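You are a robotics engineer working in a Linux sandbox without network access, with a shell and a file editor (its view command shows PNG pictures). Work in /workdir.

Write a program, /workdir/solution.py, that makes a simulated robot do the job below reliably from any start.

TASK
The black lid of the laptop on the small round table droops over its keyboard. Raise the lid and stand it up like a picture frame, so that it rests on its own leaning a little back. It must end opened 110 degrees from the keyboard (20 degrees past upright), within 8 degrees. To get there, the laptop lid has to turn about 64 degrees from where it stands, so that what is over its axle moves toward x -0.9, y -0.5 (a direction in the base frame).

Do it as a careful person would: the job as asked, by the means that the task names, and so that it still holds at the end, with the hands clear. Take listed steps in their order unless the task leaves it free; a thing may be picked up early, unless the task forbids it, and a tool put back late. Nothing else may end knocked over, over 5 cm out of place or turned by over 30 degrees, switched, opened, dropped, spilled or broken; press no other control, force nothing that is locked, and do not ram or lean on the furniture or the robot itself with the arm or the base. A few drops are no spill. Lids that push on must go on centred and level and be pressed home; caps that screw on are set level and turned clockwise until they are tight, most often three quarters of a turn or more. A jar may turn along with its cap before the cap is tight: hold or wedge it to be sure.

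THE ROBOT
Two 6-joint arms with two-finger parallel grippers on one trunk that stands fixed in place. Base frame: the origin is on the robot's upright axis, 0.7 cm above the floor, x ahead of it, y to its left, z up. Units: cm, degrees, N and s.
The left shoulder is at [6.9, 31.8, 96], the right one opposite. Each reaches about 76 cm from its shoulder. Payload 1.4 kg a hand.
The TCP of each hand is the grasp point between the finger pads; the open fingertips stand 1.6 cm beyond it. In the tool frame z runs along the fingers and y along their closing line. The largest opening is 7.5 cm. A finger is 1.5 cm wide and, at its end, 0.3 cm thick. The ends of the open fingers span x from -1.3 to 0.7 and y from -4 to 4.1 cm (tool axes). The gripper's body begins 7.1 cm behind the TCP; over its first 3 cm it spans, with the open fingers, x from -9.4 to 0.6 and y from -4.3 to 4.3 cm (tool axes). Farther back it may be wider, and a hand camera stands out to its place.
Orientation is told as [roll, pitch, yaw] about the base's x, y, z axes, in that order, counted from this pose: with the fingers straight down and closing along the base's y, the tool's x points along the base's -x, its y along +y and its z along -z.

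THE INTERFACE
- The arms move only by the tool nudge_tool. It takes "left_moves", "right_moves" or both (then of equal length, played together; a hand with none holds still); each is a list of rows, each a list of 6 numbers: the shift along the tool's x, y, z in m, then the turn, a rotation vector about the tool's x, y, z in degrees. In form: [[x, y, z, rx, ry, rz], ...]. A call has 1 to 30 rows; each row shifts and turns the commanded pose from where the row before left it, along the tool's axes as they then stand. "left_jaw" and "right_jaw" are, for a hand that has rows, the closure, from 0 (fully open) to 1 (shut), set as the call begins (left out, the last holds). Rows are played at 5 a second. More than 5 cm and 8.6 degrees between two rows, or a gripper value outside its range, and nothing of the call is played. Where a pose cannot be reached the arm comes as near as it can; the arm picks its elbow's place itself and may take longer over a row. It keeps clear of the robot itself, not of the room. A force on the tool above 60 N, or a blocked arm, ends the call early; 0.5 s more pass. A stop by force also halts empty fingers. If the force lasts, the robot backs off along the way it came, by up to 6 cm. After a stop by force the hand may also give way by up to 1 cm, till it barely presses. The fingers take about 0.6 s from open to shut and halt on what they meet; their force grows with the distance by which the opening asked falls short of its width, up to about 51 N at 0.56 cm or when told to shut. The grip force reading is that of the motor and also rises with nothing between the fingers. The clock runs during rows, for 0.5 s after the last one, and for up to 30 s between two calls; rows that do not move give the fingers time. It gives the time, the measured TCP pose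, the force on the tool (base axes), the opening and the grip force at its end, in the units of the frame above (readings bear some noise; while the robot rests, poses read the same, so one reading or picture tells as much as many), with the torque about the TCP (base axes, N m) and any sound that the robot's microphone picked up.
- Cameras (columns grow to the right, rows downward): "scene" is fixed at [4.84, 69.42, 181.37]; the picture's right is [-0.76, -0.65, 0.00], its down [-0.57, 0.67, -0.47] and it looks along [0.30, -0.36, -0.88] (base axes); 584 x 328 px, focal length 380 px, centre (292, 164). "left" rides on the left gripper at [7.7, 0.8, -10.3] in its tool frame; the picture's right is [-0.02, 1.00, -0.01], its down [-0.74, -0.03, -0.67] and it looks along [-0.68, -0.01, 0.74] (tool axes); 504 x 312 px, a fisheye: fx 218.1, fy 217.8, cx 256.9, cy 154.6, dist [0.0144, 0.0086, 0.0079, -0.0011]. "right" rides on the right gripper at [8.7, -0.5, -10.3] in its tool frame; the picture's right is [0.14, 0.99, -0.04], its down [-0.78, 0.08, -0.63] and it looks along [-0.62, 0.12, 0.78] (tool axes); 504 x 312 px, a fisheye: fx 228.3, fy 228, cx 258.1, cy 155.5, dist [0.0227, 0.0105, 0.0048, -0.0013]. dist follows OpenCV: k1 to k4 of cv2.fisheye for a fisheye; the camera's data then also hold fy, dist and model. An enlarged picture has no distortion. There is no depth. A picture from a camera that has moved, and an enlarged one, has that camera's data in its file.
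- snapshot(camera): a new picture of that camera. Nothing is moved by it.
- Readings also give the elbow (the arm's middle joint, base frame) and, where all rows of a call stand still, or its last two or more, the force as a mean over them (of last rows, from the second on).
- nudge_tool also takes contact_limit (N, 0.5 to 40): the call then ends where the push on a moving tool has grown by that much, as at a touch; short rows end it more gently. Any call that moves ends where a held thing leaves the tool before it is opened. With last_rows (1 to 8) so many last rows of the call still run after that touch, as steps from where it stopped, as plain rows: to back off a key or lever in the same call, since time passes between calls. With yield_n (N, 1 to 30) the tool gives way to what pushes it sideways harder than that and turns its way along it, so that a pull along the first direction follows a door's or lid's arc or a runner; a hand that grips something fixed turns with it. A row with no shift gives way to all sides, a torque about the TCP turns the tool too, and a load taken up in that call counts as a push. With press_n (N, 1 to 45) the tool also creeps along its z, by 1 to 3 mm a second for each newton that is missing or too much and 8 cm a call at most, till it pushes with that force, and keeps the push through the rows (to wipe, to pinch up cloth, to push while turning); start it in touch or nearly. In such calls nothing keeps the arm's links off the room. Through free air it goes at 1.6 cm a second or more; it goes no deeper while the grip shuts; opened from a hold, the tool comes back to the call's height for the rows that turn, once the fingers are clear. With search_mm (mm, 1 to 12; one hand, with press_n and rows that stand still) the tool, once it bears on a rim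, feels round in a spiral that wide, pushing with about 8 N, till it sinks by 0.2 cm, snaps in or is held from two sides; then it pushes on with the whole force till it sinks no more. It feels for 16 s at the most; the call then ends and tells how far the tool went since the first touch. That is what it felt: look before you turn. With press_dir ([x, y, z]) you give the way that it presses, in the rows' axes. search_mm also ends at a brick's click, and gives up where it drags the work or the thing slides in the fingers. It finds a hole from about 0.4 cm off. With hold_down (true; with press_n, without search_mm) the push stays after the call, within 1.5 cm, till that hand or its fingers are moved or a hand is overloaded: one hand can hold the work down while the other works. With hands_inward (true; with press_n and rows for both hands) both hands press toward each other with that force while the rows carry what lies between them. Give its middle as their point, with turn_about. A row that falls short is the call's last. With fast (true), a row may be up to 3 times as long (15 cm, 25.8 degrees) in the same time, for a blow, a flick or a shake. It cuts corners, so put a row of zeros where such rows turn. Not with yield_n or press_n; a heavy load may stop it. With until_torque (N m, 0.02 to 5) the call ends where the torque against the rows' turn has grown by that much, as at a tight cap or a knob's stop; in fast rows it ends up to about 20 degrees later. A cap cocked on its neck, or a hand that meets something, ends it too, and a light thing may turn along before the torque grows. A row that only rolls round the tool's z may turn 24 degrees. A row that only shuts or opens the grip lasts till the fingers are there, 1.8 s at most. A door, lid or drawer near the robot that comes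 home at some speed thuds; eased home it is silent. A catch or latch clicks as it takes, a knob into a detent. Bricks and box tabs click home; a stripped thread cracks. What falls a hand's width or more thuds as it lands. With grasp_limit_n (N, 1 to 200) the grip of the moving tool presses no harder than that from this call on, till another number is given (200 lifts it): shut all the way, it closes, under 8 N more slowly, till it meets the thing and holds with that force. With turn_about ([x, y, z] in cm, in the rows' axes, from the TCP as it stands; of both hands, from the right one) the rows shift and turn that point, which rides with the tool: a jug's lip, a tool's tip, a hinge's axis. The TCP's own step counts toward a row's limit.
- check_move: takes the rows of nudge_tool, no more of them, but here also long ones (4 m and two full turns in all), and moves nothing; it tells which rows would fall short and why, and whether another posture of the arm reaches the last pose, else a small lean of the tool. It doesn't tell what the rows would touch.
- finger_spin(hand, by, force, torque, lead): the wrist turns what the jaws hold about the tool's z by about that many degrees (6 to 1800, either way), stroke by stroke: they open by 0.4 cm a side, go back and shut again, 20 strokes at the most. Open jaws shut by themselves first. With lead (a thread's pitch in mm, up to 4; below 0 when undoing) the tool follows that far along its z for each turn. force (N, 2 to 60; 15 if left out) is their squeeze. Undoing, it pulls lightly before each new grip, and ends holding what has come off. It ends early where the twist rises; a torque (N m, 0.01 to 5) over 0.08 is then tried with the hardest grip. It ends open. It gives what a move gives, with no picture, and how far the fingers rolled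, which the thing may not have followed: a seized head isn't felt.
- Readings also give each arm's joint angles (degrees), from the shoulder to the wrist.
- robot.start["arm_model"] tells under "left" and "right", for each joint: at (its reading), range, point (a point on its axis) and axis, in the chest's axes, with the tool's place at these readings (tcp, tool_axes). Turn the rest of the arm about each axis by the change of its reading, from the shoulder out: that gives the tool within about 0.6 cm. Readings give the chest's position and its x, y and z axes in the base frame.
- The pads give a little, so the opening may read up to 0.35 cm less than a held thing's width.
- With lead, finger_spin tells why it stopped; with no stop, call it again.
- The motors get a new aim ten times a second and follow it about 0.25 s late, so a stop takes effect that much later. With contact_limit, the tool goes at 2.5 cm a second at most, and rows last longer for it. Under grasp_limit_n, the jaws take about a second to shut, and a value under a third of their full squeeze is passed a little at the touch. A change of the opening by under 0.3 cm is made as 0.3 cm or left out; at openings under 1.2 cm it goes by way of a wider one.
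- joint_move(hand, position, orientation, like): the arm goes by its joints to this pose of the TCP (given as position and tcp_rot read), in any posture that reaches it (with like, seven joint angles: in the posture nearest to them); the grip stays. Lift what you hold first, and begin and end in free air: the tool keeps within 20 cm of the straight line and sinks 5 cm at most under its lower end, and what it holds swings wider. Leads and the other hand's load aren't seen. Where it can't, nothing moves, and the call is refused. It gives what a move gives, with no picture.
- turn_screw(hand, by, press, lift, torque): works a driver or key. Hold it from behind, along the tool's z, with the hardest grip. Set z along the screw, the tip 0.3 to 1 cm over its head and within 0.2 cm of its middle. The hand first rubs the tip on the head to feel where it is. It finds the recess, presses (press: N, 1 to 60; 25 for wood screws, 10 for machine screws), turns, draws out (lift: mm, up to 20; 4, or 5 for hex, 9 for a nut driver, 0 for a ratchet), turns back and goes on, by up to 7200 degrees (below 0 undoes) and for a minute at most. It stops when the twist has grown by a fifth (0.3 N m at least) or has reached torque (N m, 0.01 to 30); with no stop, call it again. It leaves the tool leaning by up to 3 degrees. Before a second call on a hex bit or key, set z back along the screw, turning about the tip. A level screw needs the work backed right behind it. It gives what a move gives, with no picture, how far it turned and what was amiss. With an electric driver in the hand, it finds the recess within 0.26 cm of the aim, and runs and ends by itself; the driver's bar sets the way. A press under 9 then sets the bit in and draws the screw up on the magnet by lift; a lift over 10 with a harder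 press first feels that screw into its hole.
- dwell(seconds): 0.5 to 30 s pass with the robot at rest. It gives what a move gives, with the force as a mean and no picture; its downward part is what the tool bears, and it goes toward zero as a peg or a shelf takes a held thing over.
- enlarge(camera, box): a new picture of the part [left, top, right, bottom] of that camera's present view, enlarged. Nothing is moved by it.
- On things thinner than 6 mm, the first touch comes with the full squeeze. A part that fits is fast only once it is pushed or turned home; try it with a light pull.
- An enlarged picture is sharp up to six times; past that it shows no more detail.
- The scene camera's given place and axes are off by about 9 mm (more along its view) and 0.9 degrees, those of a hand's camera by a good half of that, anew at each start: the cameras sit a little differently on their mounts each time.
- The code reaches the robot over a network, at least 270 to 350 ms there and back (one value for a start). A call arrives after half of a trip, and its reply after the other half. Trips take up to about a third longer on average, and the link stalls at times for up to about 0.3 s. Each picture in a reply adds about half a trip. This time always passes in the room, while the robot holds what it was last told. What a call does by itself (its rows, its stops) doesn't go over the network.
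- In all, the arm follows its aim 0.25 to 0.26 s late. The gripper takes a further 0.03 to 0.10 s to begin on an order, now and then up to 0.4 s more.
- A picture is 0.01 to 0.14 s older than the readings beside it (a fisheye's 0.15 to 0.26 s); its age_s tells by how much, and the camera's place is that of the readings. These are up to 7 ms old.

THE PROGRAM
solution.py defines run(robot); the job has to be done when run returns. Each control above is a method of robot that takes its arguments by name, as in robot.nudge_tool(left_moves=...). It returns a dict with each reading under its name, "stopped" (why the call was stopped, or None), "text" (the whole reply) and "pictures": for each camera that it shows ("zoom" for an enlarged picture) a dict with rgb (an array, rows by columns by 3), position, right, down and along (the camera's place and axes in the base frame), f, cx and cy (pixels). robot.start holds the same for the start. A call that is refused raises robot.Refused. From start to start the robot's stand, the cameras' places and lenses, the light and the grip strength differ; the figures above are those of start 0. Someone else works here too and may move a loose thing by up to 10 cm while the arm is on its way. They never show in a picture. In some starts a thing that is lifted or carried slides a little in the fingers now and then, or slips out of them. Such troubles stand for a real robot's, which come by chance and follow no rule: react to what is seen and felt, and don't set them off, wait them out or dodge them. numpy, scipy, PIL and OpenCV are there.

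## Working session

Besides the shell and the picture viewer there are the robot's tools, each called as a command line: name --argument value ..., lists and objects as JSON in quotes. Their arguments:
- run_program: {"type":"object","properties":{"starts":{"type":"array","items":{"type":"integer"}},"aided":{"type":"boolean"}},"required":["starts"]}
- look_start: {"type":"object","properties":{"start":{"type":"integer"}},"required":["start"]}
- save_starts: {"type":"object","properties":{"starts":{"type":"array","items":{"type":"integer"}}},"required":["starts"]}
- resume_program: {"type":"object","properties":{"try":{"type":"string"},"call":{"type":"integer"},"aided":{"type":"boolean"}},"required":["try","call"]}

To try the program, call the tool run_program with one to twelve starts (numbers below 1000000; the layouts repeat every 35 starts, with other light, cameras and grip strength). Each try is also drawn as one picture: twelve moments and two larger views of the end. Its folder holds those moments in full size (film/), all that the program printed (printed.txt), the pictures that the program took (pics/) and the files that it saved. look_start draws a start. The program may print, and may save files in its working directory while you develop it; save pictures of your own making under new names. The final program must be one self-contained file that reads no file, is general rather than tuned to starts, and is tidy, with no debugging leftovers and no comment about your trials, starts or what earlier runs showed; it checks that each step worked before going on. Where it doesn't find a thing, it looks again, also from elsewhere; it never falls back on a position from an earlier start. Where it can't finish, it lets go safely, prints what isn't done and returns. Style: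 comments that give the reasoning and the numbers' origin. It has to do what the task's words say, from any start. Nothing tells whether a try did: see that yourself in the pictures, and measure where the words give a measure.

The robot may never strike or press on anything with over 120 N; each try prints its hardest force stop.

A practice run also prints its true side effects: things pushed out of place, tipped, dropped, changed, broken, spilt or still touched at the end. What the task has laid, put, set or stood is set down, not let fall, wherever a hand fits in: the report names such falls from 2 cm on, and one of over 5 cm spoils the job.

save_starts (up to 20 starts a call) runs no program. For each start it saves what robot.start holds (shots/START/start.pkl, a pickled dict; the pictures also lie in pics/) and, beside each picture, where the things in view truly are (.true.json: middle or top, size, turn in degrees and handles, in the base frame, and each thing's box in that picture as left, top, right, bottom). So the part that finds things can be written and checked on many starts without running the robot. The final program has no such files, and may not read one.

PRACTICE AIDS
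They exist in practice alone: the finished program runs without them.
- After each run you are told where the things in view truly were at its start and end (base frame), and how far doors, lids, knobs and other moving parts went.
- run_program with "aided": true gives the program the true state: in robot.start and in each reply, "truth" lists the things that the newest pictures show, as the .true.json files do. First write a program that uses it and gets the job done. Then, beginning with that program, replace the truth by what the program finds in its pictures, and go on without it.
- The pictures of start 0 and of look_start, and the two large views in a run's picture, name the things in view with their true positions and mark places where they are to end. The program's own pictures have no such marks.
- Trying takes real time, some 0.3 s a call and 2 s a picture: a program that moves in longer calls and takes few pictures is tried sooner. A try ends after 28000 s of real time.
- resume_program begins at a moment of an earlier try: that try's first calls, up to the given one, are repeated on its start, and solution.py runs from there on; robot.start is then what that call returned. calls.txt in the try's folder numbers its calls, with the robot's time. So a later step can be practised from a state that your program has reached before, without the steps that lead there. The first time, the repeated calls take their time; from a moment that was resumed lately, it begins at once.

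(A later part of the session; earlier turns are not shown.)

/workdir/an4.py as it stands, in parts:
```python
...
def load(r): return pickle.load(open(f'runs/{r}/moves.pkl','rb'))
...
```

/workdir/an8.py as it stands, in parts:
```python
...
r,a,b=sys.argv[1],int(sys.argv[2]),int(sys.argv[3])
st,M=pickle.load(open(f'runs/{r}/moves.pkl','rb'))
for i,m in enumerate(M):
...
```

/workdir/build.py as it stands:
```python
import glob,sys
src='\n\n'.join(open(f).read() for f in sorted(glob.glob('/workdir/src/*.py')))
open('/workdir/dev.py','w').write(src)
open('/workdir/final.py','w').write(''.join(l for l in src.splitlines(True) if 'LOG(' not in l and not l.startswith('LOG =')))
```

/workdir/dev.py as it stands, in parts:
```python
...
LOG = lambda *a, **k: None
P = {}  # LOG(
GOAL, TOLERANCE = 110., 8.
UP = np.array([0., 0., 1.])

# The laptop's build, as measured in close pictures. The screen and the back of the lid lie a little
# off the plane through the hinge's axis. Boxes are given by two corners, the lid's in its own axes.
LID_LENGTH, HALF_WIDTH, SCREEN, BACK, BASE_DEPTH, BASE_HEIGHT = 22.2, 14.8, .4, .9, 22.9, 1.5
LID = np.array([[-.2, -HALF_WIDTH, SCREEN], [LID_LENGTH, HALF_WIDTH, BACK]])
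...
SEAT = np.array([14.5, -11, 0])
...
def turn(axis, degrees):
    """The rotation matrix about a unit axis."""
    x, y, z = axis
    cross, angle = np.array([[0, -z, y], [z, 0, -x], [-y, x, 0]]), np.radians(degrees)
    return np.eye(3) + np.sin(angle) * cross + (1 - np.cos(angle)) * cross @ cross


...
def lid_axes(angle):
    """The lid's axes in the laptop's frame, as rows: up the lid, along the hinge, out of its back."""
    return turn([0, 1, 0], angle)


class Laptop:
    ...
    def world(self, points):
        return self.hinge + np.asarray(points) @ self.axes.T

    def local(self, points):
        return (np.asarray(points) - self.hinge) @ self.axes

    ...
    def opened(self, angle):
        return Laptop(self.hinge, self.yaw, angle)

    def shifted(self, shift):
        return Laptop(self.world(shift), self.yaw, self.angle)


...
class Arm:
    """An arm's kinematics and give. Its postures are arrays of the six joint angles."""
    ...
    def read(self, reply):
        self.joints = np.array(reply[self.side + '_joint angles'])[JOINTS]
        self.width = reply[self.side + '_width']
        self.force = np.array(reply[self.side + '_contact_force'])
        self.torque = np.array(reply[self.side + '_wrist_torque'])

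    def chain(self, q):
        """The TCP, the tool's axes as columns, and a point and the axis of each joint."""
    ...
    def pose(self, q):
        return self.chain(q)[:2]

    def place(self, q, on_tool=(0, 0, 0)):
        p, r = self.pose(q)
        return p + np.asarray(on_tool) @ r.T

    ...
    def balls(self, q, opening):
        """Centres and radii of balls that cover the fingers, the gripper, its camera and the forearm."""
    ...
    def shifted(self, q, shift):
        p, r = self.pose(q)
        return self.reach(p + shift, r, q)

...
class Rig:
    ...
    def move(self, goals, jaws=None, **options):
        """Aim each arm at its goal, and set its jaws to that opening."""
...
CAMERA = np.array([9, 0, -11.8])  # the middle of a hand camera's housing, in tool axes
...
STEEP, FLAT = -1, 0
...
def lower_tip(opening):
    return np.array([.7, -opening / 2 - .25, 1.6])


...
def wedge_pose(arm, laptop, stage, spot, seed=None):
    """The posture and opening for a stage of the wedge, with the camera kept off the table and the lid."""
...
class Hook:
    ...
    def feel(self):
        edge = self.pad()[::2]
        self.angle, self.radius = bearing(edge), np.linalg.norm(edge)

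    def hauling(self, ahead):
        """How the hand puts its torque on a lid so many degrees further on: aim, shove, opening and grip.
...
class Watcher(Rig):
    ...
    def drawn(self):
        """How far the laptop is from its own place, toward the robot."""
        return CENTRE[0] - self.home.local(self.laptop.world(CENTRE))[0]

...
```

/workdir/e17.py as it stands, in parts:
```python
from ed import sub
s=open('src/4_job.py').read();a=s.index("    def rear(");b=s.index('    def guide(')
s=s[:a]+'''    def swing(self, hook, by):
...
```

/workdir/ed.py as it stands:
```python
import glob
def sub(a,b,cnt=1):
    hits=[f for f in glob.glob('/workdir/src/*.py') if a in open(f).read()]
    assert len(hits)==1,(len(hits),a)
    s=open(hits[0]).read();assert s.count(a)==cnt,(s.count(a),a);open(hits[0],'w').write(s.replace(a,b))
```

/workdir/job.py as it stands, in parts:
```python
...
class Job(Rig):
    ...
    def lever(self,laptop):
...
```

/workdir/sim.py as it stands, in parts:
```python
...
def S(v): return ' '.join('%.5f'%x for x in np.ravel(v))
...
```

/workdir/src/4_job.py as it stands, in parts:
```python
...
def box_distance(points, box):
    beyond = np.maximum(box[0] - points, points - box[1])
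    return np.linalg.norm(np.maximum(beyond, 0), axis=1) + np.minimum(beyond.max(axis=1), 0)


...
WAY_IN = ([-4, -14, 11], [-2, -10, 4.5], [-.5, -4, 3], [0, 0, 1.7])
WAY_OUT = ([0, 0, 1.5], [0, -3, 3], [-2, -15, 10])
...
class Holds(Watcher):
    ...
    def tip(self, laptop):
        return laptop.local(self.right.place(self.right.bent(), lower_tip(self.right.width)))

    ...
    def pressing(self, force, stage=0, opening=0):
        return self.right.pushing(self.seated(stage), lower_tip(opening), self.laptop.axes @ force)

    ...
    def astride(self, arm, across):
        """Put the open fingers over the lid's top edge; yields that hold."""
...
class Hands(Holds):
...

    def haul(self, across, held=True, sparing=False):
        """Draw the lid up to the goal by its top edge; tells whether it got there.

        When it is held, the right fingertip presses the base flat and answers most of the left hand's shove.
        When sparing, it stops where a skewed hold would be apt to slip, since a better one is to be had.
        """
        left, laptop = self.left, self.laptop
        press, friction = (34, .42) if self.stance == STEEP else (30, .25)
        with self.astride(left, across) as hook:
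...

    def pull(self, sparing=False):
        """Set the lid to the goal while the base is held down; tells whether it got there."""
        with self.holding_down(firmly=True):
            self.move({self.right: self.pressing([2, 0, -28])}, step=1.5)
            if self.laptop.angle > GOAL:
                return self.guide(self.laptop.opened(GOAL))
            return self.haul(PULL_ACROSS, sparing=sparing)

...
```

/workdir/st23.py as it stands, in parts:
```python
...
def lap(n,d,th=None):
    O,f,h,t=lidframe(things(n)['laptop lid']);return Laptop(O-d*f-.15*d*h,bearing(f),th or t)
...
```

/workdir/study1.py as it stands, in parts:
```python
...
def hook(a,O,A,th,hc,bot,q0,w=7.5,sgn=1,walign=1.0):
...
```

```bash
cd /workdir && python - <<'E'
s=open('src/4_job.py').read()
def cut(a,b,new):
    global s
    i=s.index(a);k=s.index(b,i);s=s[:i]+new+s[k:]
cut("    def haul(self, across","    def pull(self",'''    def tug(self, hook, ahead, held, gained=0):
        """Put the hook's torque on the lid. The right fingertip, if it holds the base, answers most of the shove."""
        aim, shove, opening, grip = hook.hauling(ahead)
        goals = {self.left: aim}
        if held:
            press, friction = (34, .42) if self.stance == STEEP else (30, .25)
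            push = np.clip(2 + 1.7 * friction * shove - 4 * gained, 0, friction * press)
            goals[self.right] = self.pressing([push, 0, -press])
        self.move(goals, {self.left: opening}, step=1.5, wait=1, grasp_limit_n=grip)
        hook.feel()
        self.laptop = hook.laptop.opened(hook.angle)

    def haul(self, across, held=True, sparing=False):
        """Draw the lid up to the goal by its top edge; tells whether it got there.

        When sparing, it stops where a hand would be apt to slip, since a better hold is to be had.
        """
        laptop = self.laptop
        with self.astride(self.left, across) as hook:
            first, seat, strayed = hook.angle, self.tip(laptop), np.zeros(3)
            # Near the goal the felt angle's error stays as it is, so the seen angle can take it out.
            goal, widest, waited = GOAL + (first - laptop.angle) * (laptop.angle > 90), first, 0
            while True:
                if hook.shut or hook.skew < 56 and hook.torque > .5:
                    hook.shut = min(1, hook.shut + .25)
                wanted, before = min(4, 1 + .6 * (goal - hook.angle)), hook.angle
                self.tug(hook, wanted * np.interp(hook.skew, [40, 65], [1, .25]), held, strayed[0])
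                strayed = (self.tip(laptop) - seat) * held
                LOG(self, 'pull', s=hook.skew, T=hook.torque * 10, est=hook.angle, r=hook.radius * 10, f=10 * strayed[0], h=10 * strayed[1], z=10 * strayed[2])
                widest, waited = (hook.angle, 0) if hook.angle > widest + 1 else (widest, waited + 1)
                arrived = hook.angle > goal - 1
                # A laptop that slides takes the fingertip along, and its lid's edge comes nearer without rising.
                dragged = np.hypot(min(0, strayed[0]), strayed[1]) > (5 if hook.angle > 90 else 1.4)
                sinking = hook.angle < min(85, first + 20) and hook.radius < hook.first_radius - P.get('sink', .8)
                slipped = abs(strayed[2]) > 1.2 or not 17 < hook.radius < LID_LENGTH + 3.5
                straining = hook.torque > np.interp(hook.skew, [45, 52, 70], [7, 2.9, 1.8]) or strayed[0] > .6
                if arrived or dragged or sinking or slipped or sparing and straining or waited > 14:
                    break
                # The arm gives 4 degrees to 1 N m, so this takes up two thirds of what the lid has lagged.
                change = np.clip(.16 * (.8 * wanted - hook.angle + before), -1, .15 if 0 < hook.shut < 1 else .55)
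                hook.torque = np.clip(hook.torque + change, 0, 6.5 if held else 2)
            for share in (.6, .4):  # arms and grip ease off together, or the one that still pushes would run away
                hook.torque *= share
                self.tug(hook, 0, held)
                LOG(self, 'ease', est=hook.angle)
        return arrived

''')
open('src/4_job.py','w').write(s)
E
python build.py; cat > st24.py <<'E'
from st23 import *
for n,d,th in [(7,16,46),(7,18,46),(7,20,46),(0,16,46),(33,0,46),(33,4,46),(33,4,60),(10,2,60),(21,0,55),(17,0,49),(17,11,49),(33,11,46)]:
    L=lap(n,d,th);dist=np.linalg.norm(L.world(SEAT)-R.points[1]);stg=-1 if dist<65 else 0
    seat=SEAT+[np.clip((65 if stg else 71.5)-dist,0,2.5)*(d>8),0,0]
    q=wedge_pose(R,L,stg,seat)[0];out=[]
    for off in(*WAY_IN,[0,0,0],*WAY_OUT):
        x=R.shifted(q,L.axes@off);c,rad=R.balls(x,0);v=box_distance(L.local(c)@lid_axes(L.angle).T,LID)-rad;out.append('%.1f(%d)'%(v.min(),v.argmin()))
    r=L.axes.T@R.pose(q)[1]
    print(n,d,th,'dist %.0f'%dist,stg,'pitch %.0f'%-np.degrees(np.arcsin(r[2,2])),'tip',S(L.local(R.place(q,lower_tip(0))),1),'cam',S(L.local(R.place(q,CAMERA)),1),*out)
E
python st24.py
```

```text
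7 16 46 dist 73 0 pitch 23 tip 13.4 -11.2 0.2 cam -1.3 -16.4 2.2 10.2(0) 7.8(0) 4.0(2) 0.7(11) -0.2(11) 0.6(11) 3.1(2) 11.2(0)
7 18 46 dist 71 0 pitch 23 tip 14.2 -11.1 0.1 cam -0.1 -17.4 2.3 10.1(0) 8.1(0) 4.4(2) 0.8(11) 0.3(11) 0.7(11) 3.6(2) 11.2(0)
7 20 46 dist 69 0 pitch 23 tip 16.1 -11.1 0.1 cam 1.9 -17.5 2.3 10.1(0) 9.0(0) 4.5(11) 0.3(11) 0.2(11) 0.3(11) 3.4(11) 11.5(0)
0 16 46 dist 71 0 pitch 23 tip 14.3 -11.1 0.1 cam -0.2 -17.0 2.3 10.1(0) 8.1(0) 4.2(2) 0.5(11) -0.1(11) 0.4(11) 3.4(2) 11.2(0)
33 0 46 dist 68 0 pitch 24 tip 14.4 -11.0 0.0 cam 1.4 -19.7 2.4 10.0(0) 8.2(0) 5.0(2) 2.4(11) 2.4(11) 2.4(11) 4.3(2) 11.1(0)
33 4 46 dist 64 -1 pitch 49 tip 14.4 -11.0 -0.0 cam 2.6 -19.8 5.7 9.4(0) 5.6(3) 0.8(3) -0.9(8) -0.6(8) -0.9(8) 0.2(2) 10.6(0)
33 4 60 dist 64 -1 pitch 49 tip 14.4 -11.0 -0.0 cam 2.6 -19.8 5.7 10.0(1) 7.2(2) 3.5(2) 2.0(8) 1.5(17) 2.0(17) 3.5(2) 11.5(1)
10 2 60 dist 67 0 pitch 25 tip 14.5 -11.0 0.0 cam 2.1 -20.3 3.0 10.6(0) 10.4(0) 7.0(11) 3.0(11) 3.0(11) 3.0(11) 6.0(11) 12.4(0)
21 0 55 dist 59 -1 pitch 57 tip 14.5 -11.0 -0.0 cam 4.4 -20.0 8.1 9.4(3) 6.5(3) 2.9(2) 1.4(9) 1.5(9) 1.4(9) 2.7(8) 10.7(3)
17 0 49 dist 60 -1 pitch 55 tip 14.5 -11.0 -0.0 cam 4.0 -20.0 7.7 9.4(0) 5.3(3) 1.4(2) -0.6(8) 0.4(8) -0.5(8) 1.1(2) 10.6(3)
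17 11 49 dist 50 -1 pitch 60 tip 17.0 -11.0 -0.0 cam 7.9 -20.0 9.1 9.3(1) 6.4(2) 3.3(2) 2.5(8) 2.6(9) 2.6(8) 3.3(2) 10.7(1)
33 11 46 dist 58 -1 pitch 56 tip 17.0 -11.0 -0.0 cam 6.8 -20.0 8.0 9.5(0) 5.9(3) 2.1(2) 0.4(8) 1.2(8) 0.4(8) 1.9(2) 10.6(1)
```

```bash
cd /workdir && python - <<'E'
from ed import sub
sub('''        the cable, they also bear further out, on a longer lever.
''','''        the cable, they also bear further out, on a longer lever. An arm at full stretch swings its camera
        toward the lid's side, so it keeps 1 cm further right.
''')
sub("(firmly and self.drawn() > 8), 0, 0]","(firmly and self.drawn() > 8), -int(distance > 69), 0]")
E
python build.py; python bench.py "[dict(b=1)]" "[0,6,9,23,77,43,25,26,76,60,63,54,66,81]"; cp wrap.py solution.py
```

```text
0 19 th0 47 t2.0 p0.80 m0.16 107(-2 0)2 tilt 0 Rcam>lid:8
9 7 th0 46 t3.6 p0.74 m0.36 108(-1 1)4 tilt 0 Rcam>lid:6
25 12 th0 55 t3.0 p0.35 m0.20 55(1 -0)2 tilt 0 
26 33 th0 66 t2.4 p0.80 m0.17 66(-14 -1)-6 tilt 5 
43 12 th0 55 t4.3 p0.67 m0.15 56(-2 0)2 tilt 0 
76 17 th0 64 t4.0 p0.39 m0.40 64(0 0)0 tilt 0 
60 0 th0 46 t4.1 p0.82 m0.16 46(-3 0)3 tilt 0 
63 7 th0 46 t3.1 p0.46 m0.20 47(-4 0)-1 tilt 0 
66 19 th0 47 t3.3 p0.61 m0.17 48(-4 0)-2 tilt 0 
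54 7 th0 46 t3.2 p0.40 m0.17 47(-4 -0)2 tilt 0 
{'b': 1} 6 ooosssso sxx oos
```

run_program --starts '[42,45,57,58]' --aided true

```text
start 42: the program ran to its end; ended at 115 s after 71 calls; force stops 0; side effects: none; picture: runs/045_start42/film.png
truly, at the start (base frame, cm): laptop lid middle [54.4, 40.1, 84.6], turned to 46.4 degrees (shut 0.0, open 130.0); parts carton middle [29.3, 61.7, 79.8], turned 145.0 degrees; parts box lid middle [34.8, 53.8, 79.4], turned 125.0 degrees; small parts box middle [34.8, 53.8, 77.1], turned 125.0 degrees; water bottle middle [46.7, 64.6, 88.3], turned -176.0 degrees; bottle cap middle [46.7, 64.6, 103.1], turned -176.0 degrees; small screwdriver middle [22.8, 32.6, 75.4], turned -34.0 degrees; supplies carton middle [65.7, -33.7, 62.3], turned 131.0 degrees
truly, at the end (base frame, cm): laptop lid middle [44.5, 34.9, 86.7], turned to 107.3 degrees (shut 0.0, open 130.0); bottle cap middle [46.7, 64.6, 103.1], turned -176.0 degrees; laptop cable plug middle [63.0, 27.1, 75.5], turned -152.0 degrees; adapter lead middle [67.3, 22.8, 75.0]; water bottle middle [46.7, 64.6, 88.3], turned -176.0 degrees; parts box lid middle [34.8, 53.8, 79.4], turned 125.0 degrees
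truly, parts that move: laptop lid turns from 0 (shut) to 130 (open) degrees: 46.4 at the start, 46 to 107.3 on the way, 107.3 at the end
Done: the lid stands at 108 degrees.
T0 46(0 0)0|L+0 46(0 0)0|64(0 0)0|H 64(0 0)0|107(0 0)0| err 0.7 0.4 0.4 1.5 1.2 sh 0.73 cpu 27

start 45: the program crashed; ended at 357 s after 198 calls; force stops 0; side effects: laptop was pushed out of place; picture: runs/045_start45/film.png
truly, at the start (base frame, cm): laptop lid middle [63.5, 1.9, 84.4], turned to 51.0 degrees (shut 0.0, open 130.0); parts carton middle [53.9, 34.1, 78.6], turned 126.0 degrees; parts box lid middle [56.4, 24.5, 78.6], turned 101.0 degrees; small parts box middle [56.4, 24.5, 76.3], turned 101.0 degrees; small screwdriver middle [31.6, 15.4, 74.5], turned -86.0 degrees; adapter lead middle [65.2, -19.7, 74.2]; small screwdriver middle [38.2, 3.6, 74.5], turned 146.0 degrees; water bottle middle [72.3, 26.3, 87.5], turned 123.0 degrees; bottle cap middle [72.3, 26.3, 102.3], turned 123.0 degrees; laptop middle [68.3, 1.4, 74.6], turned 174.0 degrees
truly, at the end (base frame, cm): laptop lid middle [40.0, 4.0, 85.9], turned to 107.7 degrees (shut 0.0, open 130.0); small screwdriver middle [38.2, 3.6, 74.5], turned 146.0 degrees; small screwdriver middle [31.6, 15.4, 74.5], turned -86.0 degrees; laptop power key middle [48.6, 15.5, 75.5], slid to -0.0 (shut 0.0, open 0.1); laptop middle [55.3, 2.5, 74.6], turned 174.0 degrees; laptop cable plug middle [51.1, -12.7, 74.7], turned 174.0 degrees; parts box lid middle [56.4, 24.5, 78.6], turned 101.0 degrees; adapter lead middle [52.0, -19.0, 74.8]; small parts box middle [56.4, 24.5, 76.3], turned 101.0 degrees; usb adapter middle [56.9, -23.5, 73.7], turned 49.0 degrees; parts carton middle [53.9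, 34.1, 78.6], turned 126.0 degrees; bottle cap middle [72.3, 26.3, 102.3], turned 123.0 degrees
truly, parts that move: laptop lid turns from 0 (shut) to 130 (open) degrees: 51 at the start, 50.6 to 107.9 on the way, 107.7 at the end; laptop power key slides from 0 (shut) to 1 (open) mm: -0 at the start, -0 to -0 on the way, -0 at the end
T34 51(0 0)0|W 51(0 0)0|59(1 0)-3|D+0 58(-7 0)0|D-4 58(-12 0)0|P 58(-12 0)0|108(-12 0)1|G 108(-12 0)1| err 0.1 0.7 0.2 0.3 0.3 sh 0.62 cpu 50
Traceback (most recent call last):
  File "solution.py", line 40, in run
    try: dev.run(Spy())
         ~~~~~~~^^^^^^^
  File "/workdir/dev.py", line 1105, in run
    job.work()
    ~~~~~~~~^^
  File "/workdir/dev.py", line 1090, in work
    if not self.step():
           ~~~~~~~~~^^
  File "/workdir/dev.py", line 1075, in step
    self.guide(home.shifted([-2.5, 0, 0]).opened(GOAL if over or self.loose else laptop.angle))
    ~~~~~~~~~~^^^^^^^^^^^^^^^^^^^^^^^^^^^^^^^^^^^^^^^^^^^^^^^^^^^^^^^^^^^^^^^^^^^^^^^^^^^^^^^^^
  File "solution.py", line 37, in wrap
    short.append((nm[0].upper() if nm!='drag' else ('D' if k.get('held') else a[0].side[0].upper())+'%+.0f'%a[2])+' ');return f(j,*a,**k)
                                                                                                                              ~^^^^^^^^^^
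  File "/workdir/dev.py", line 974, in guide
    count = 1 + int(np.linalg.norm(way / [2, 2, 2, 5, 5, 5]))
                                   ~~~~^~~~~~~~~~~~~~~~~~~~
ValueError: operands could not be broadcast together with shapes (5,) (6,)

start 57: the program ran to its end; ended at 559 s after 303 calls; force stops 0; side effects: laptop was pushed out of place; picture: runs/045_start57/film.png
truly, at the start (base frame, cm): laptop lid middle [57.5, -10.7, 85.1], turned to 62.4 degrees (shut 0.0, open 130.0); laptop cable plug middle [56.9, -26.7, 74.3], turned 163.0 degrees; adapter lead middle [56.8, -32.8, 73.8]; parts carton middle [61.2, 22.1, 78.3], turned 72.0 degrees; small screwdriver middle [29.2, -14.1, 74.1], turned 64.0 degrees; parts box lid middle [56.0, 12.2, 78.1], turned 98.0 degrees; small parts box middle [56.0, 12.2, 75.9], turned 98.0 degrees; usb adapter middle [61.0, -36.2, 70.6], turned 6.0 degrees; small screwdriver middle [32.2, 7.3, 74.1], turned -48.0 degrees; laptop middle [63.9, -12.7, 74.2], turned 163.0 degrees; usb cable middle [71.4, -24.0, 73.8]; water bottle middle [72.0, 7.0, 87.1], turned 27.0 degrees; bottle cap middle [72.0, 7.0, 101.9], turned 27.0 degrees
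truly, at the end (base frame, cm): laptop lid middle [41.9, -7.6, 86.1], turned to 79.8 degrees (shut 0.0, open 130.0); adapter lead middle [45.9, -30.7, 74.1]; laptop cable plug middle [45.7, -24.3, 74.3], turned 167.0 degrees; bottle cap middle [72.0, 7.0, 101.9], turned 27.0 degrees; usb adapter middle [50.0, -35.9, 72.3], turned 26.0 degrees; small screwdriver middle [29.2, -14.1, 74.1], turned 64.0 degrees
truly, parts that move: laptop lid turns from 0 (shut) to 130 (open) degrees: 62.4 at the start, 61 to 80.1 on the way, 79.8 at the end
A step was halted: stopped in row 3 (left hand): the arm was blocked (arm near the other arm); the commanded pose is now the measured one
Not done: the hinge is too stiff for the hold that the hands can get. The lid was last at 79 degrees, and the laptop 13 cm from its place.
T14 62(0 0)0|W 62(0 0)0|63(0 0)0|D+0 62(-8 0)2|D-4 61(-12 -1)2|P 61(-12 -1)2|80(-13 -1)4|P 80(-13 -1)4|P 80(-13 -1)4|P 80(-13 -1)4|P 80(-13 -1)4| err 0.4 0.8 0.2 0.8 1.2 sh 0.73 cpu 80

start 58: the program crashed; ended at 944 s after 529 calls; force stops 1, the hardest at 94 N; side effects: laptop was pushed out of place; usb cable was pushed out of place; picture: runs/045_start58/film.png
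truly, at the start (base frame, cm): laptop lid middle [60.1, -1.8, 83.6], turned to 48.0 degrees (shut 0.0, open 130.0); parts carton middle [55.0, 30.7, 78.4], turned 114.0 degrees; parts box lid middle [53.0, 20.0, 78.1], turned 101.0 degrees; small parts box middle [53.0, 20.0, 75.8], turned 101.0 degrees; adapter lead middle [60.9, -23.4, 73.7]; laptop cable plug middle [59.9, -17.4, 74.2], turned 173.0 degrees; small screwdriver middle [33.5, -2.2, 74.1], turned 146.0 degrees; small screwdriver middle [29.2, 7.1, 74.1], turned -43.0 degrees; water bottle middle [68.7, 19.2, 87.0], turned 142.0 degrees; bottle cap middle [68.7, 19.2, 101.9], turned 142.0 degrees; laptop middle [64.4, -2.3, 74.2], turned 173.0 degrees; usb cable middle [72.3, -11.6, 74.0]
truly, at the end (base frame, cm): laptop lid middle [34.9, 1.6, 85.4], turned to 108.8 degrees (shut 0.0, open 130.0); small screwdriver middle [29.2, 7.1, 74.1], turned -43.0 degrees; small screwdriver middle [30.3, -1.8, 74.1], turned 152.0 degrees; laptop power key middle [45.7, 11.2, 75.0], slid to -0.0 (shut 0.0, open 0.1); laptop middle [49.8, -2.9, 74.2], turned 163.0 degrees; laptop cable plug middle [42.8, -17.0, 74.2], turned 163.0 degrees; parts box lid middle [53.0, 20.0, 78.1], turned 101.0 degrees; adapter lead middle [42.6, -22.9, 73.1]; small parts box middle [53.0, 20.0, 75.8], turned 101.0 degrees; bottle cap middle [68.7, 19.2, 101.9], turned 142.0 degrees; usb adapter middle [46.4, -26.1, 69.0], turned -28.0 degrees; parts carton middle [55.0, 30.7, 78.4], turned 114.0 degrees
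truly, parts that move: laptop lid turns from 0 (shut) to 130 (open) degrees: 48 at the start, 47.6 to 108.8 on the way, 108.8 at the end; laptop power key slides from 0 (shut) to 1 (open) mm: -0 at the start, -0 to -0 on the way, -0 at the end
ed: stopped in row 2 (right hand): the force on the tool passed its limit at 94 N (the readings are from after the stop); the commanded pose is now the measured one
A step was halted: stopped in row 2 (left hand): the arm was blocked (arm near the other arm); the commanded pose is now the measured one
A step was halted: stopped in row 2 (left hand): the arm was blocked (arm near the other arm); the commanded pose is now the measured one
A step was halted: stopped in row 3 (left hand): the arm was blocked (arm near the other arm); the commanded pose is now the measured one
A step was halted: stopped in row 2 (left hand): the arm was blocked (arm near the other arm); the commanded pose is now the measured one
A step was halted: stopped in row 2 (left hand): the held thing left the tool; the commanded pose is now the measured one
T23 48(0 0)0|W 48(0 0)0|58(0 0)-5|D-2 57(-9 0)-1|D-4 57(-12 0)-2|P 57(-12 0)-2|62(-17 -1)-5|P 62(-17 -1)-5|73(-18 0)-4|P 73(-18 0)-4|74(-18 0)-4|P 74(-18 0)-4|74(-17 0)-3|P 74(-17 0)-3|75(-18 0)-4|P 75(-18 0)-4|75(-18 0)-3|P 75(-18 0)-3|75(-17 0)-2|P 75(-17 0)-2|76(-13 -2)-9|P 76(-13 -2)-9|109(-13 -2)-8|G 109(-13 -2)-8| err 1.5 0.5 1.0 1.3 2.7 sh 0.60 cpu 125
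Traceback (most recent call last):
  File "solution.py", line 40, in run
    try: dev.run(Spy())
         ~~~~~~~^^^^^^^
  File "/workdir/dev.py", line 1105, in run
    job.work()
    ~~~~~~~~^^
  File "/workdir/dev.py", line 1090, in work
    if not self.step():
           ~~~~~~~~~^^
  File "/workdir/dev.py", line 1075, in step
    self.guide(home.shifted([-2.5, 0, 0]).opened(GOAL if over or self.loose else laptop.angle))
    ~~~~~~~~~~^^^^^^^^^^^^^^^^^^^^^^^^^^^^^^^^^^^^^^^^^^^^^^^^^^^^^^^^^^^^^^^^^^^^^^^^^^^^^^^^^
  File "solution.py", line 37, in wrap
    short.append((nm[0].upper() if nm!='drag' else ('D' if k.get('held') else a[0].side[0].upper())+'%+.0f'%a[2])+' ');return f(j,*a,**k)
                                                                                                                              ~^^^^^^^^^^
  File "/workdir/dev.py", line 974, in guide
    count = 1 + int(np.linalg.norm(way / [2, 2, 2, 5, 5, 5]))
                                   ~~~~^~~~~~~~~~~~~~~~~~~~
ValueError: operands could not be broadcast together with shapes (5,) (6,)
```

```bash
cd /workdir && python - <<'E'
from ed import sub
sub("[2, 2, 2, 5, 5, 5]","[2, 2, 2, 5, 5]")
E
python build.py; grep -n -v "^wedge\|^drag\|^guide" runs/045_start57/log.txt | cut -c1-120 | sed -n 17,52p;  cat > an9.py <<'E'
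from rs import *
from dev import *
for r in sys.argv[1:]:
    st,M=pickle.load(open(f'runs/{r}/moves.pkl','rb'));l,R=Arm(st,'left'),Arm(st,'right');mn=(99,)
    for i,m in enumerate(M):
        for kw,rep in m['calls']:
            l.read(rep);R.read(rep);a,ra=l.balls(l.joints,l.width);b,rb=R.balls(R.joints,R.width)
            D=np.linalg.norm(a[:,None]-b,axis=2)-ra[:,None]-rb;ix=tuple(map(int,np.unravel_index(D.argmin(),D.shape)))
            aim={s:m['goals'].get(s,m['before'][s][0]) for s in('left','right')}
            a,ra=l.balls(aim['left'],l.width);b2,rb=R.balls(aim['right'],R.width)
            E=np.linalg.norm(a[:,None]-b,axis=2)-ra[:,None]-rb;F=np.linalg.norm(a[:,None]-b2,axis=2)-ra[:,None]-rb
            w=lambda E:'%.1f%s'%(E.min(),tuple(map(int,np.unravel_index(E.argmin(),E.shape))))
            if rep['stopped'] or 'near the' in rep['text']: print(r,i,m['line'],'meas',w(D),'Laim-Rmeas',w(E),'aims',w(F),(rep['stopped'] or rep['text'][rep['text'].index('near the')-80:])[8:100])
            else: mn=min(mn,(D.min(),i,w(D),w(E),w(F)))
    print('min free',mn)
E
python an9.py 045_start57 045_start58 045_start45
```

```text
50:seated st -1 f 164 h -120 z -3 w0.0 0.0 F [ 2. -4.  4.] [-3.  0. 11.]
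51:straddled skew 50 est 59 r 217 w7.5 0.0 F [ 4. -1.  3.] [-4. -0. 28.]
52:pull s 47 T 0 est 59 r 215 f -1 h -2 z -0 w7.5 0.0 F [-1.  4. -1.] [-1. -0. 34.]
53:pull s 49 T 5 est 59 r 216 f -1 h -2 z -0 w6.9 0.0 F [ 5.  1. -1.] [-6. -0. 34.]
54:pull s 50 T 7 est 61 r 216 f -1 h -0 z 0 w6.4 0.0 F [11. -4.  2.] [-10.   0.  34.]
55:pull s 50 T 8 est 63 r 215 f 0 h 0 z 1 w5.7 0.0 F [6. 3. 2.] [-9.  1. 35.]
56:pull s 48 T 9 est 63 r 215 f -2 h 1 z -1 w6.1 0.0 F [5. 3. 5.] [-4. -0. 34.]
57:pull s 48 T 14 est 64 r 216 f -1 h 2 z 0 w6.1 0.0 F [8. 0. 8.] [-11.   0.  35.]
58:pull s 48 T 19 est 64 r 216 f -1 h 1 z 0 w6.1 0.0 F [12. -1.  6.] [-8.  0. 34.]
59:pull s 48 T 24 est 64 r 217 f -1 h 1 z 0 w6.1 0.0 F [7. 6. 5.] [-11.   2.  35.]
60:pull s 47 T 29 est 64 r 218 f -2 h 1 z 0 w6.1 0.0 F [13.  1.  7.] [-13.   1.  34.]
61:pull s 47 T 34 est 65 r 219 f -2 h 1 z -0 w6.1 0.0 F [15.  0.  6.] [-16.   2.  35.]
62:pull s 47 T 38 est 66 r 219 f -2 h 1 z -0 w5.9 0.0 F [19. -6. 10.] [-16.   1.  35.]
63:pull s 46 T 41 est 68 r 219 f -2 h 0 z -0 w5.4 0.0 F [18. -2. 12.] [-15.   3.  36.]
64:pull s 43 T 43 est 71 r 218 f -2 h 1 z -0 w4.9 0.0 F [18. -4. 11.] [-16.   3.  34.]
65:pull s 40 T 43 est 74 r 216 f -2 h 0 z -0 w4.3 0.0 F [15.  1.  9.] [-15.   1.  35.]
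66:pull s 36 T 43 est 78 r 215 f -2 h 1 z -1 w3.7 0.0 F [19. -5.  8.] [-14.   2.  34.]
67:off  w7.5 0.0 F [ 0.  0. -2.] [-2. -0.  2.]
68:sight 80(-13 -1)4 err [ 0.2  0.3 -0.2  0.1 -0.9] shares [0.26 0.6  0.83]
69:sight 80(-13 -1)4 err [ 0.4  0.4 -0.2 -0.3 -0.2] shares [0.84 0.81]
70:seated st -1 f 178 h -126 z -3 w0.0 0.0 F [ 2. -3.  3.] [-2. -1. 11.]
71:straddled skew 29 est 80 r 276 w7.5 0.0 F [-3.  5. -1.] [-6. -0. 30.]
72:pull s 24 T 0 est 81 r 277 f -2 h -0 z -1 w7.5 0.0 F [-0.  2. -0.] [-9.  2. 35.]
73:ease est 80 w7.5 0.0 F [-3.  3. -1.] [-9.  2. 36.]
74:ease est 79 w7.5 0.0 F [-4.  5. -2.] [-8.  2. 36.]
75:off  w7.5 0.0 F [-1.  2. -4.] [-9.  0. 37.]
76:sight 80(-13 -1)4 err [ 0.1  0.4 -0.2  0.4 -1. ] shares [0.28 0.61 0.85]
77:sight 80(-13 -1)4 err [ 0.3  0.5 -0.2 -0.1 -0.4] shares [0.82 0.81]
78:seated st -1 f 178 h -125 z -3 w0.0 0.0 F [ 2. -3.  3.] [-4. -0. 13.]
79:straddled skew 29 est 78 r 256 w7.5 0.0 F [ 4. -4.  0.] [-5. -0. 30.]
80:pull s 26 T 0 est 80 r 279 f -1 h -0 z 0 w7.5 0.0 F [ 2. -1. -2.] [-1. -0. 36.]
81:ease est 79 w7.5 0.0 F [-3.  4. -1.] [-8.  1. 36.]
82:ease est 78 w7.5 0.0 F [-3.  4. -1.] [-8.  1. 37.]
83:off  w7.5 0.0 F [ 8. -7.  7.] [-8. -0. 36.]
84:sight 80(-13 -1)4 err [ 0.2  0.4 -0.2  0.4 -1.1] shares [0.29 0.61 0.83]
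85:sight 80(-13 -1)4 err [ 0.3  0.5 -0.2 -0.1 -0.4] shares [0.83 0.81]
045_start57 138 66 meas 3.8(3, 14) Laim-Rmeas 6.2(3, 13) aims 4.3(3, 13) in row 3 (left hand): the arm was blocked (arm near the other arm); the commanded pose is no
min free (np.float64(2.355555918650925), 122, '2.4(3, 15)', '2.9(3, 15)', '3.0(3, 14)')
045_start58 143 71 meas 3.8(3, 14) Laim-Rmeas 7.7(17, 13) aims 7.3(3, 13) in row 2 (right hand): the force on the tool passed its limit at 94 N (the readings are from
045_start58 181 91 meas 4.7(3, 15) Laim-Rmeas 7.0(3, 14) aims 5.4(3, 14) in row 2 (left hand): the arm was blocked (arm near the other arm); the commanded pose is no
045_start58 218 110 meas 4.4(3, 15) Laim-Rmeas 7.8(17, 13) aims 8.6(17, 12) in row 2 (left hand): the arm was blocked (arm near the other arm); the commanded pose is no
045_start58 283 139 meas 4.5(3, 15) Laim-Rmeas 8.1(17, 13) aims 7.6(3, 13) in row 3 (left hand): the arm was blocked (arm near the other arm); the commanded pose is no
045_start58 317 155 meas 3.8(3, 15) Laim-Rmeas 6.2(3, 14) aims 5.6(3, 14) in row 2 (left hand): the arm was blocked (arm near the other arm); the commanded pose is no
045_start58 392 194 meas 3.4(3, 14) Laim-Rmeas 7.8(17, 13) aims 5.7(3, 14) in row 4 (left hand): the held thing left the tool; the commanded pose is now the measured o
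045_start58 392 194 meas 3.6(3, 14) Laim-Rmeas 7.8(17, 13) aims 6.0(3, 14) in row 2 (left hand): the held thing left the tool; the commanded pose is now the measured o
045_start58 438 222 meas 10.8(3, 13) Laim-Rmeas 10.7(3, 13) aims 9.2(3, 12) in row 6 (left hand): the held thing left the tool; the commanded pose is now the measured o
min free (np.float64(1.0972463854677619), 248, '1.1(3, 15)', '2.4(3, 15)', '3.9(3, 14)')
min free (np.float64(2.762323788340556), 122, '2.8(3, 16)', '2.3(3, 15)', '7.2(0, 16)')
```

```bash
cd /workdir && cat > an9.py <<'E'
from rs import *
from dev import *
def balls(arm,q,w,off):
    c,r=arm.balls(q,w);_,_,P,X=arm.chain(q)
    a=P[3]+turn(X[2],off)@(P[2]-P[3])*np.cos(np.radians(off));c[12:17]=np.linspace(a,P[3],5);return c,r
r=sys.argv[1]
st,M=pickle.load(open(f'runs/{r}/moves.pkl','rb'));l,R=Arm(st,'left'),Arm(st,'right')
print(np.linalg.norm(np.diff(R.points,axis=0),axis=1),balls(R,R.at,0,13.8)[0][12],R.points[2])
for i,m in enumerate(M):
    if i not in eval(sys.argv[2]):continue
    for kw,rep in m['calls']:
        l.read(rep);R.read(rep)
        aim={s:m['goals'].get(s,m['before'][s][0]) for s in('left','right')}
        def w(ql,qr):
            a,ra=balls(l,ql,l.width,float(sys.argv[3]));b,rb=balls(R,qr,0,float(sys.argv[3]))
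            E=np.linalg.norm(a[:,None]-b,axis=2)-ra[:,None]-rb;return '%.1f%s'%(E.min(),tuple(map(int,np.unravel_index(E.argmin(),E.shape))))
        print(i,m['line'],'mm',w(l.joints,R.joints),'am',w(aim['left'],R.joints),'ma',w(l.joints,aim['right']),'aa',w(aim['left'],aim['right']),'lag',S(aim['left']-l.joints),'w',l.width,'F',S(l.force),'|',S(R.force),(rep['stopped'] or '')[8:60])
E
python an9.py 045_start57 "[122,123,135,136,137,138]+list(range(150,162))" 13.8; python an9.py 045_start58 "range(136,145)" 13.8
```

```text
[ 4.55 26.4  25.22  8.39  5.3 ] [ 22.97 -30.08 124.76] [ 19.93 -30.06 119.57]
122 50 mm 2.5(3, 15) am 3.4(3, 15) ma 2.8(3, 14) aa 2.3(3, 14) lag 1 -1 4 3 -2 1 w 7.5 F 4 -1 3 | -4 -0 28 
123 51 mm 2.7(3, 15) am 4.0(3, 15) ma 3.3(3, 14) aa 3.3(3, 14) lag 1 -0 1 7 -0 2 w 7.5 F -1 4 -1 | -1 -0 34 
135 63 mm 3.6(3, 14) am 8.4(17, 13) ma 4.1(3, 13) aa 8.5(17, 12) lag 5 5 4 19 -3 2 w 4.87 F 18 -4 11 | -16 3 34 
136 64 mm 3.8(3, 14) am 8.2(17, 13) ma 4.0(3, 13) aa 8.3(17, 12) lag 5 2 5 14 -1 2 w 4.35 F 15 1 9 | -15 1 35 
137 65 mm 4.3(3, 14) am 8.0(17, 12) ma 4.2(3, 13) aa 8.3(3, 13) lag 4 2 4 10 -1 1 w 3.72 F 19 -5 8 | -14 2 34 
138 66 mm 4.8(3, 14) am 7.9(17, 12) ma 4.3(3, 13) aa 6.6(3, 13) lag 5 -0 6 5 5 1 w 3.19 F -2 4 2 | -6 -1 6 in row 3 (left hand): the arm was blocked (arm near 
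150 68 mm 24.8(3, 12) am 25.2(3, 12) ma 25.1(3, 12) aa 25.5(3, 12) lag -0 0 -2 2 -0 0 w 0.0 F 2 -4 4 | -8 4 -1 
151 69 mm 23.6(3, 12) am 24.1(3, 12) ma 23.8(3, 12) aa 24.3(3, 12) lag -0 0 -2 2 -0 0 w 0.0 F 2 -4 3 | -6 0 1 
152 69 mm 21.1(3, 12) am 21.6(3, 12) ma 21.2(3, 12) aa 21.7(3, 12) lag -0 0 -2 2 -0 0 w 0.0 F 2 -4 4 | -7 0 1 
153 69 mm 19.5(3, 12) am 20.0(3, 12) ma 19.6(3, 12) aa 20.1(7, 12) lag -0 0 -2 2 -0 0 w 0.0 F 1 -4 3 | -3 -1 1 
154 69 mm 20.1(3, 12) am 20.5(7, 12) ma 20.7(7, 12) aa 21.2(7, 12) lag -0 0 -2 2 -0 0 w 0.0 F 2 -3 3 | -2 -1 11 
155 70 mm 20.3(7, 12) am 20.7(7, 12) ma 22.3(7, 12) aa 22.8(7, 12) lag -0 0 -2 2 -0 0 w 0.0 F 2 -4 3 | -7 1 29 
156 70 mm 13.0(3, 12) am 12.9(3, 12) ma 15.0(3, 12) aa 14.9(3, 12) lag -0 2 -4 3 -1 1 w 7.5 F -5 8 -6 | -6 1 29 
157 70 mm 6.7(3, 13) am 6.7(3, 13) ma 7.2(3, 12) aa 7.2(3, 12) lag -0 2 -2 2 -1 1 w 7.5 F -7 9 -5 | -7 0 30 
158 70 mm 3.9(3, 13) am 3.8(3, 14) ma 4.3(3, 12) aa 3.9(3, 13) lag -0 3 -3 2 -1 1 w 7.5 F -4 4 -2 | -8 -0 29 
159 70 mm 3.9(3, 13) am 2.6(3, 14) ma 4.3(3, 12) aa 2.1(3, 13) lag -0 7 -4 -2 -1 1 w 7.5 F -3 4 -0 | -6 -0 29 
160 70 mm 3.9(3, 13) am 4.8(3, 14) ma 4.3(3, 12) aa 2.8(3, 13) lag 2 5 4 0 -3 3 w 7.5 F -3 5 -1 | -6 -0 30 
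161 71 mm 4.2(3, 13) am 4.8(3, 14) ma 4.4(3, 12) aa 2.9(3, 13) lag 3 5 2 2 -2 3 w 7.5 F -0 2 -0 | -9 2 35 
[ 4.55 26.4  25.22  8.39  5.31] [ 22.96 -29.93 124.73] [ 19.92 -29.94 119.54]
136 64 mm 3.2(3, 15) am 6.6(3, 14) ma 5.3(3, 14) aa 4.1(3, 14) lag 4 2 2 12 -3 0 w 4.93 F 13 -2 5 | 1 -1 33 
137 65 mm 3.4(3, 15) am 6.4(3, 14) ma 5.4(3, 14) aa 4.2(3, 13) lag 4 1 2 12 -4 1 w 4.9 F 16 -4 5 | -5 0 32 
138 66 mm 3.5(3, 15) am 7.4(17, 13) ma 5.4(3, 14) aa 5.0(3, 13) lag 4 2 3 13 -5 0 w 4.72 F 15 -1 5 | -6 -1 32 
139 67 mm 3.5(3, 15) am 7.3(17, 13) ma 5.5(3, 14) aa 5.5(3, 13) lag 4 1 4 13 -4 1 w 4.72 F 18 -3 7 | -8 0 34 
140 68 mm 3.7(3, 15) am 7.2(17, 13) ma 5.6(3, 14) aa 6.2(3, 13) lag 5 2 4 14 -5 1 w 4.64 F 14 1 6 | -6 1 33 
141 69 mm 3.7(3, 15) am 7.0(17, 13) ma 5.6(3, 14) aa 6.7(3, 13) lag 5 2 4 15 -5 1 w 4.64 F 17 -1 8 | -10 0 34 
142 70 mm 3.8(3, 15) am 7.0(17, 13) ma 5.7(3, 14) aa 7.8(3, 13) lag 5 3 4 18 -6 1 w 4.57 F 21 -2 9 | -9 1 34 
143 71 mm 3.9(3, 14) am 7.2(17, 13) ma 5.2(3, 13) aa 8.1(17, 12) lag 5 4 5 15 -4 2 w 3.2 F -7 6 3 | -12 -1 5 in row 2 (right hand): the force on the tool passed 
144 71 mm 3.8(3, 14) am 3.8(3, 14) ma 3.9(3, 14) aa 3.9(3, 14) lag 0 0 -0 1 0 -0 w 3.13 F -2 -0 4 | 3 -0 2 
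```

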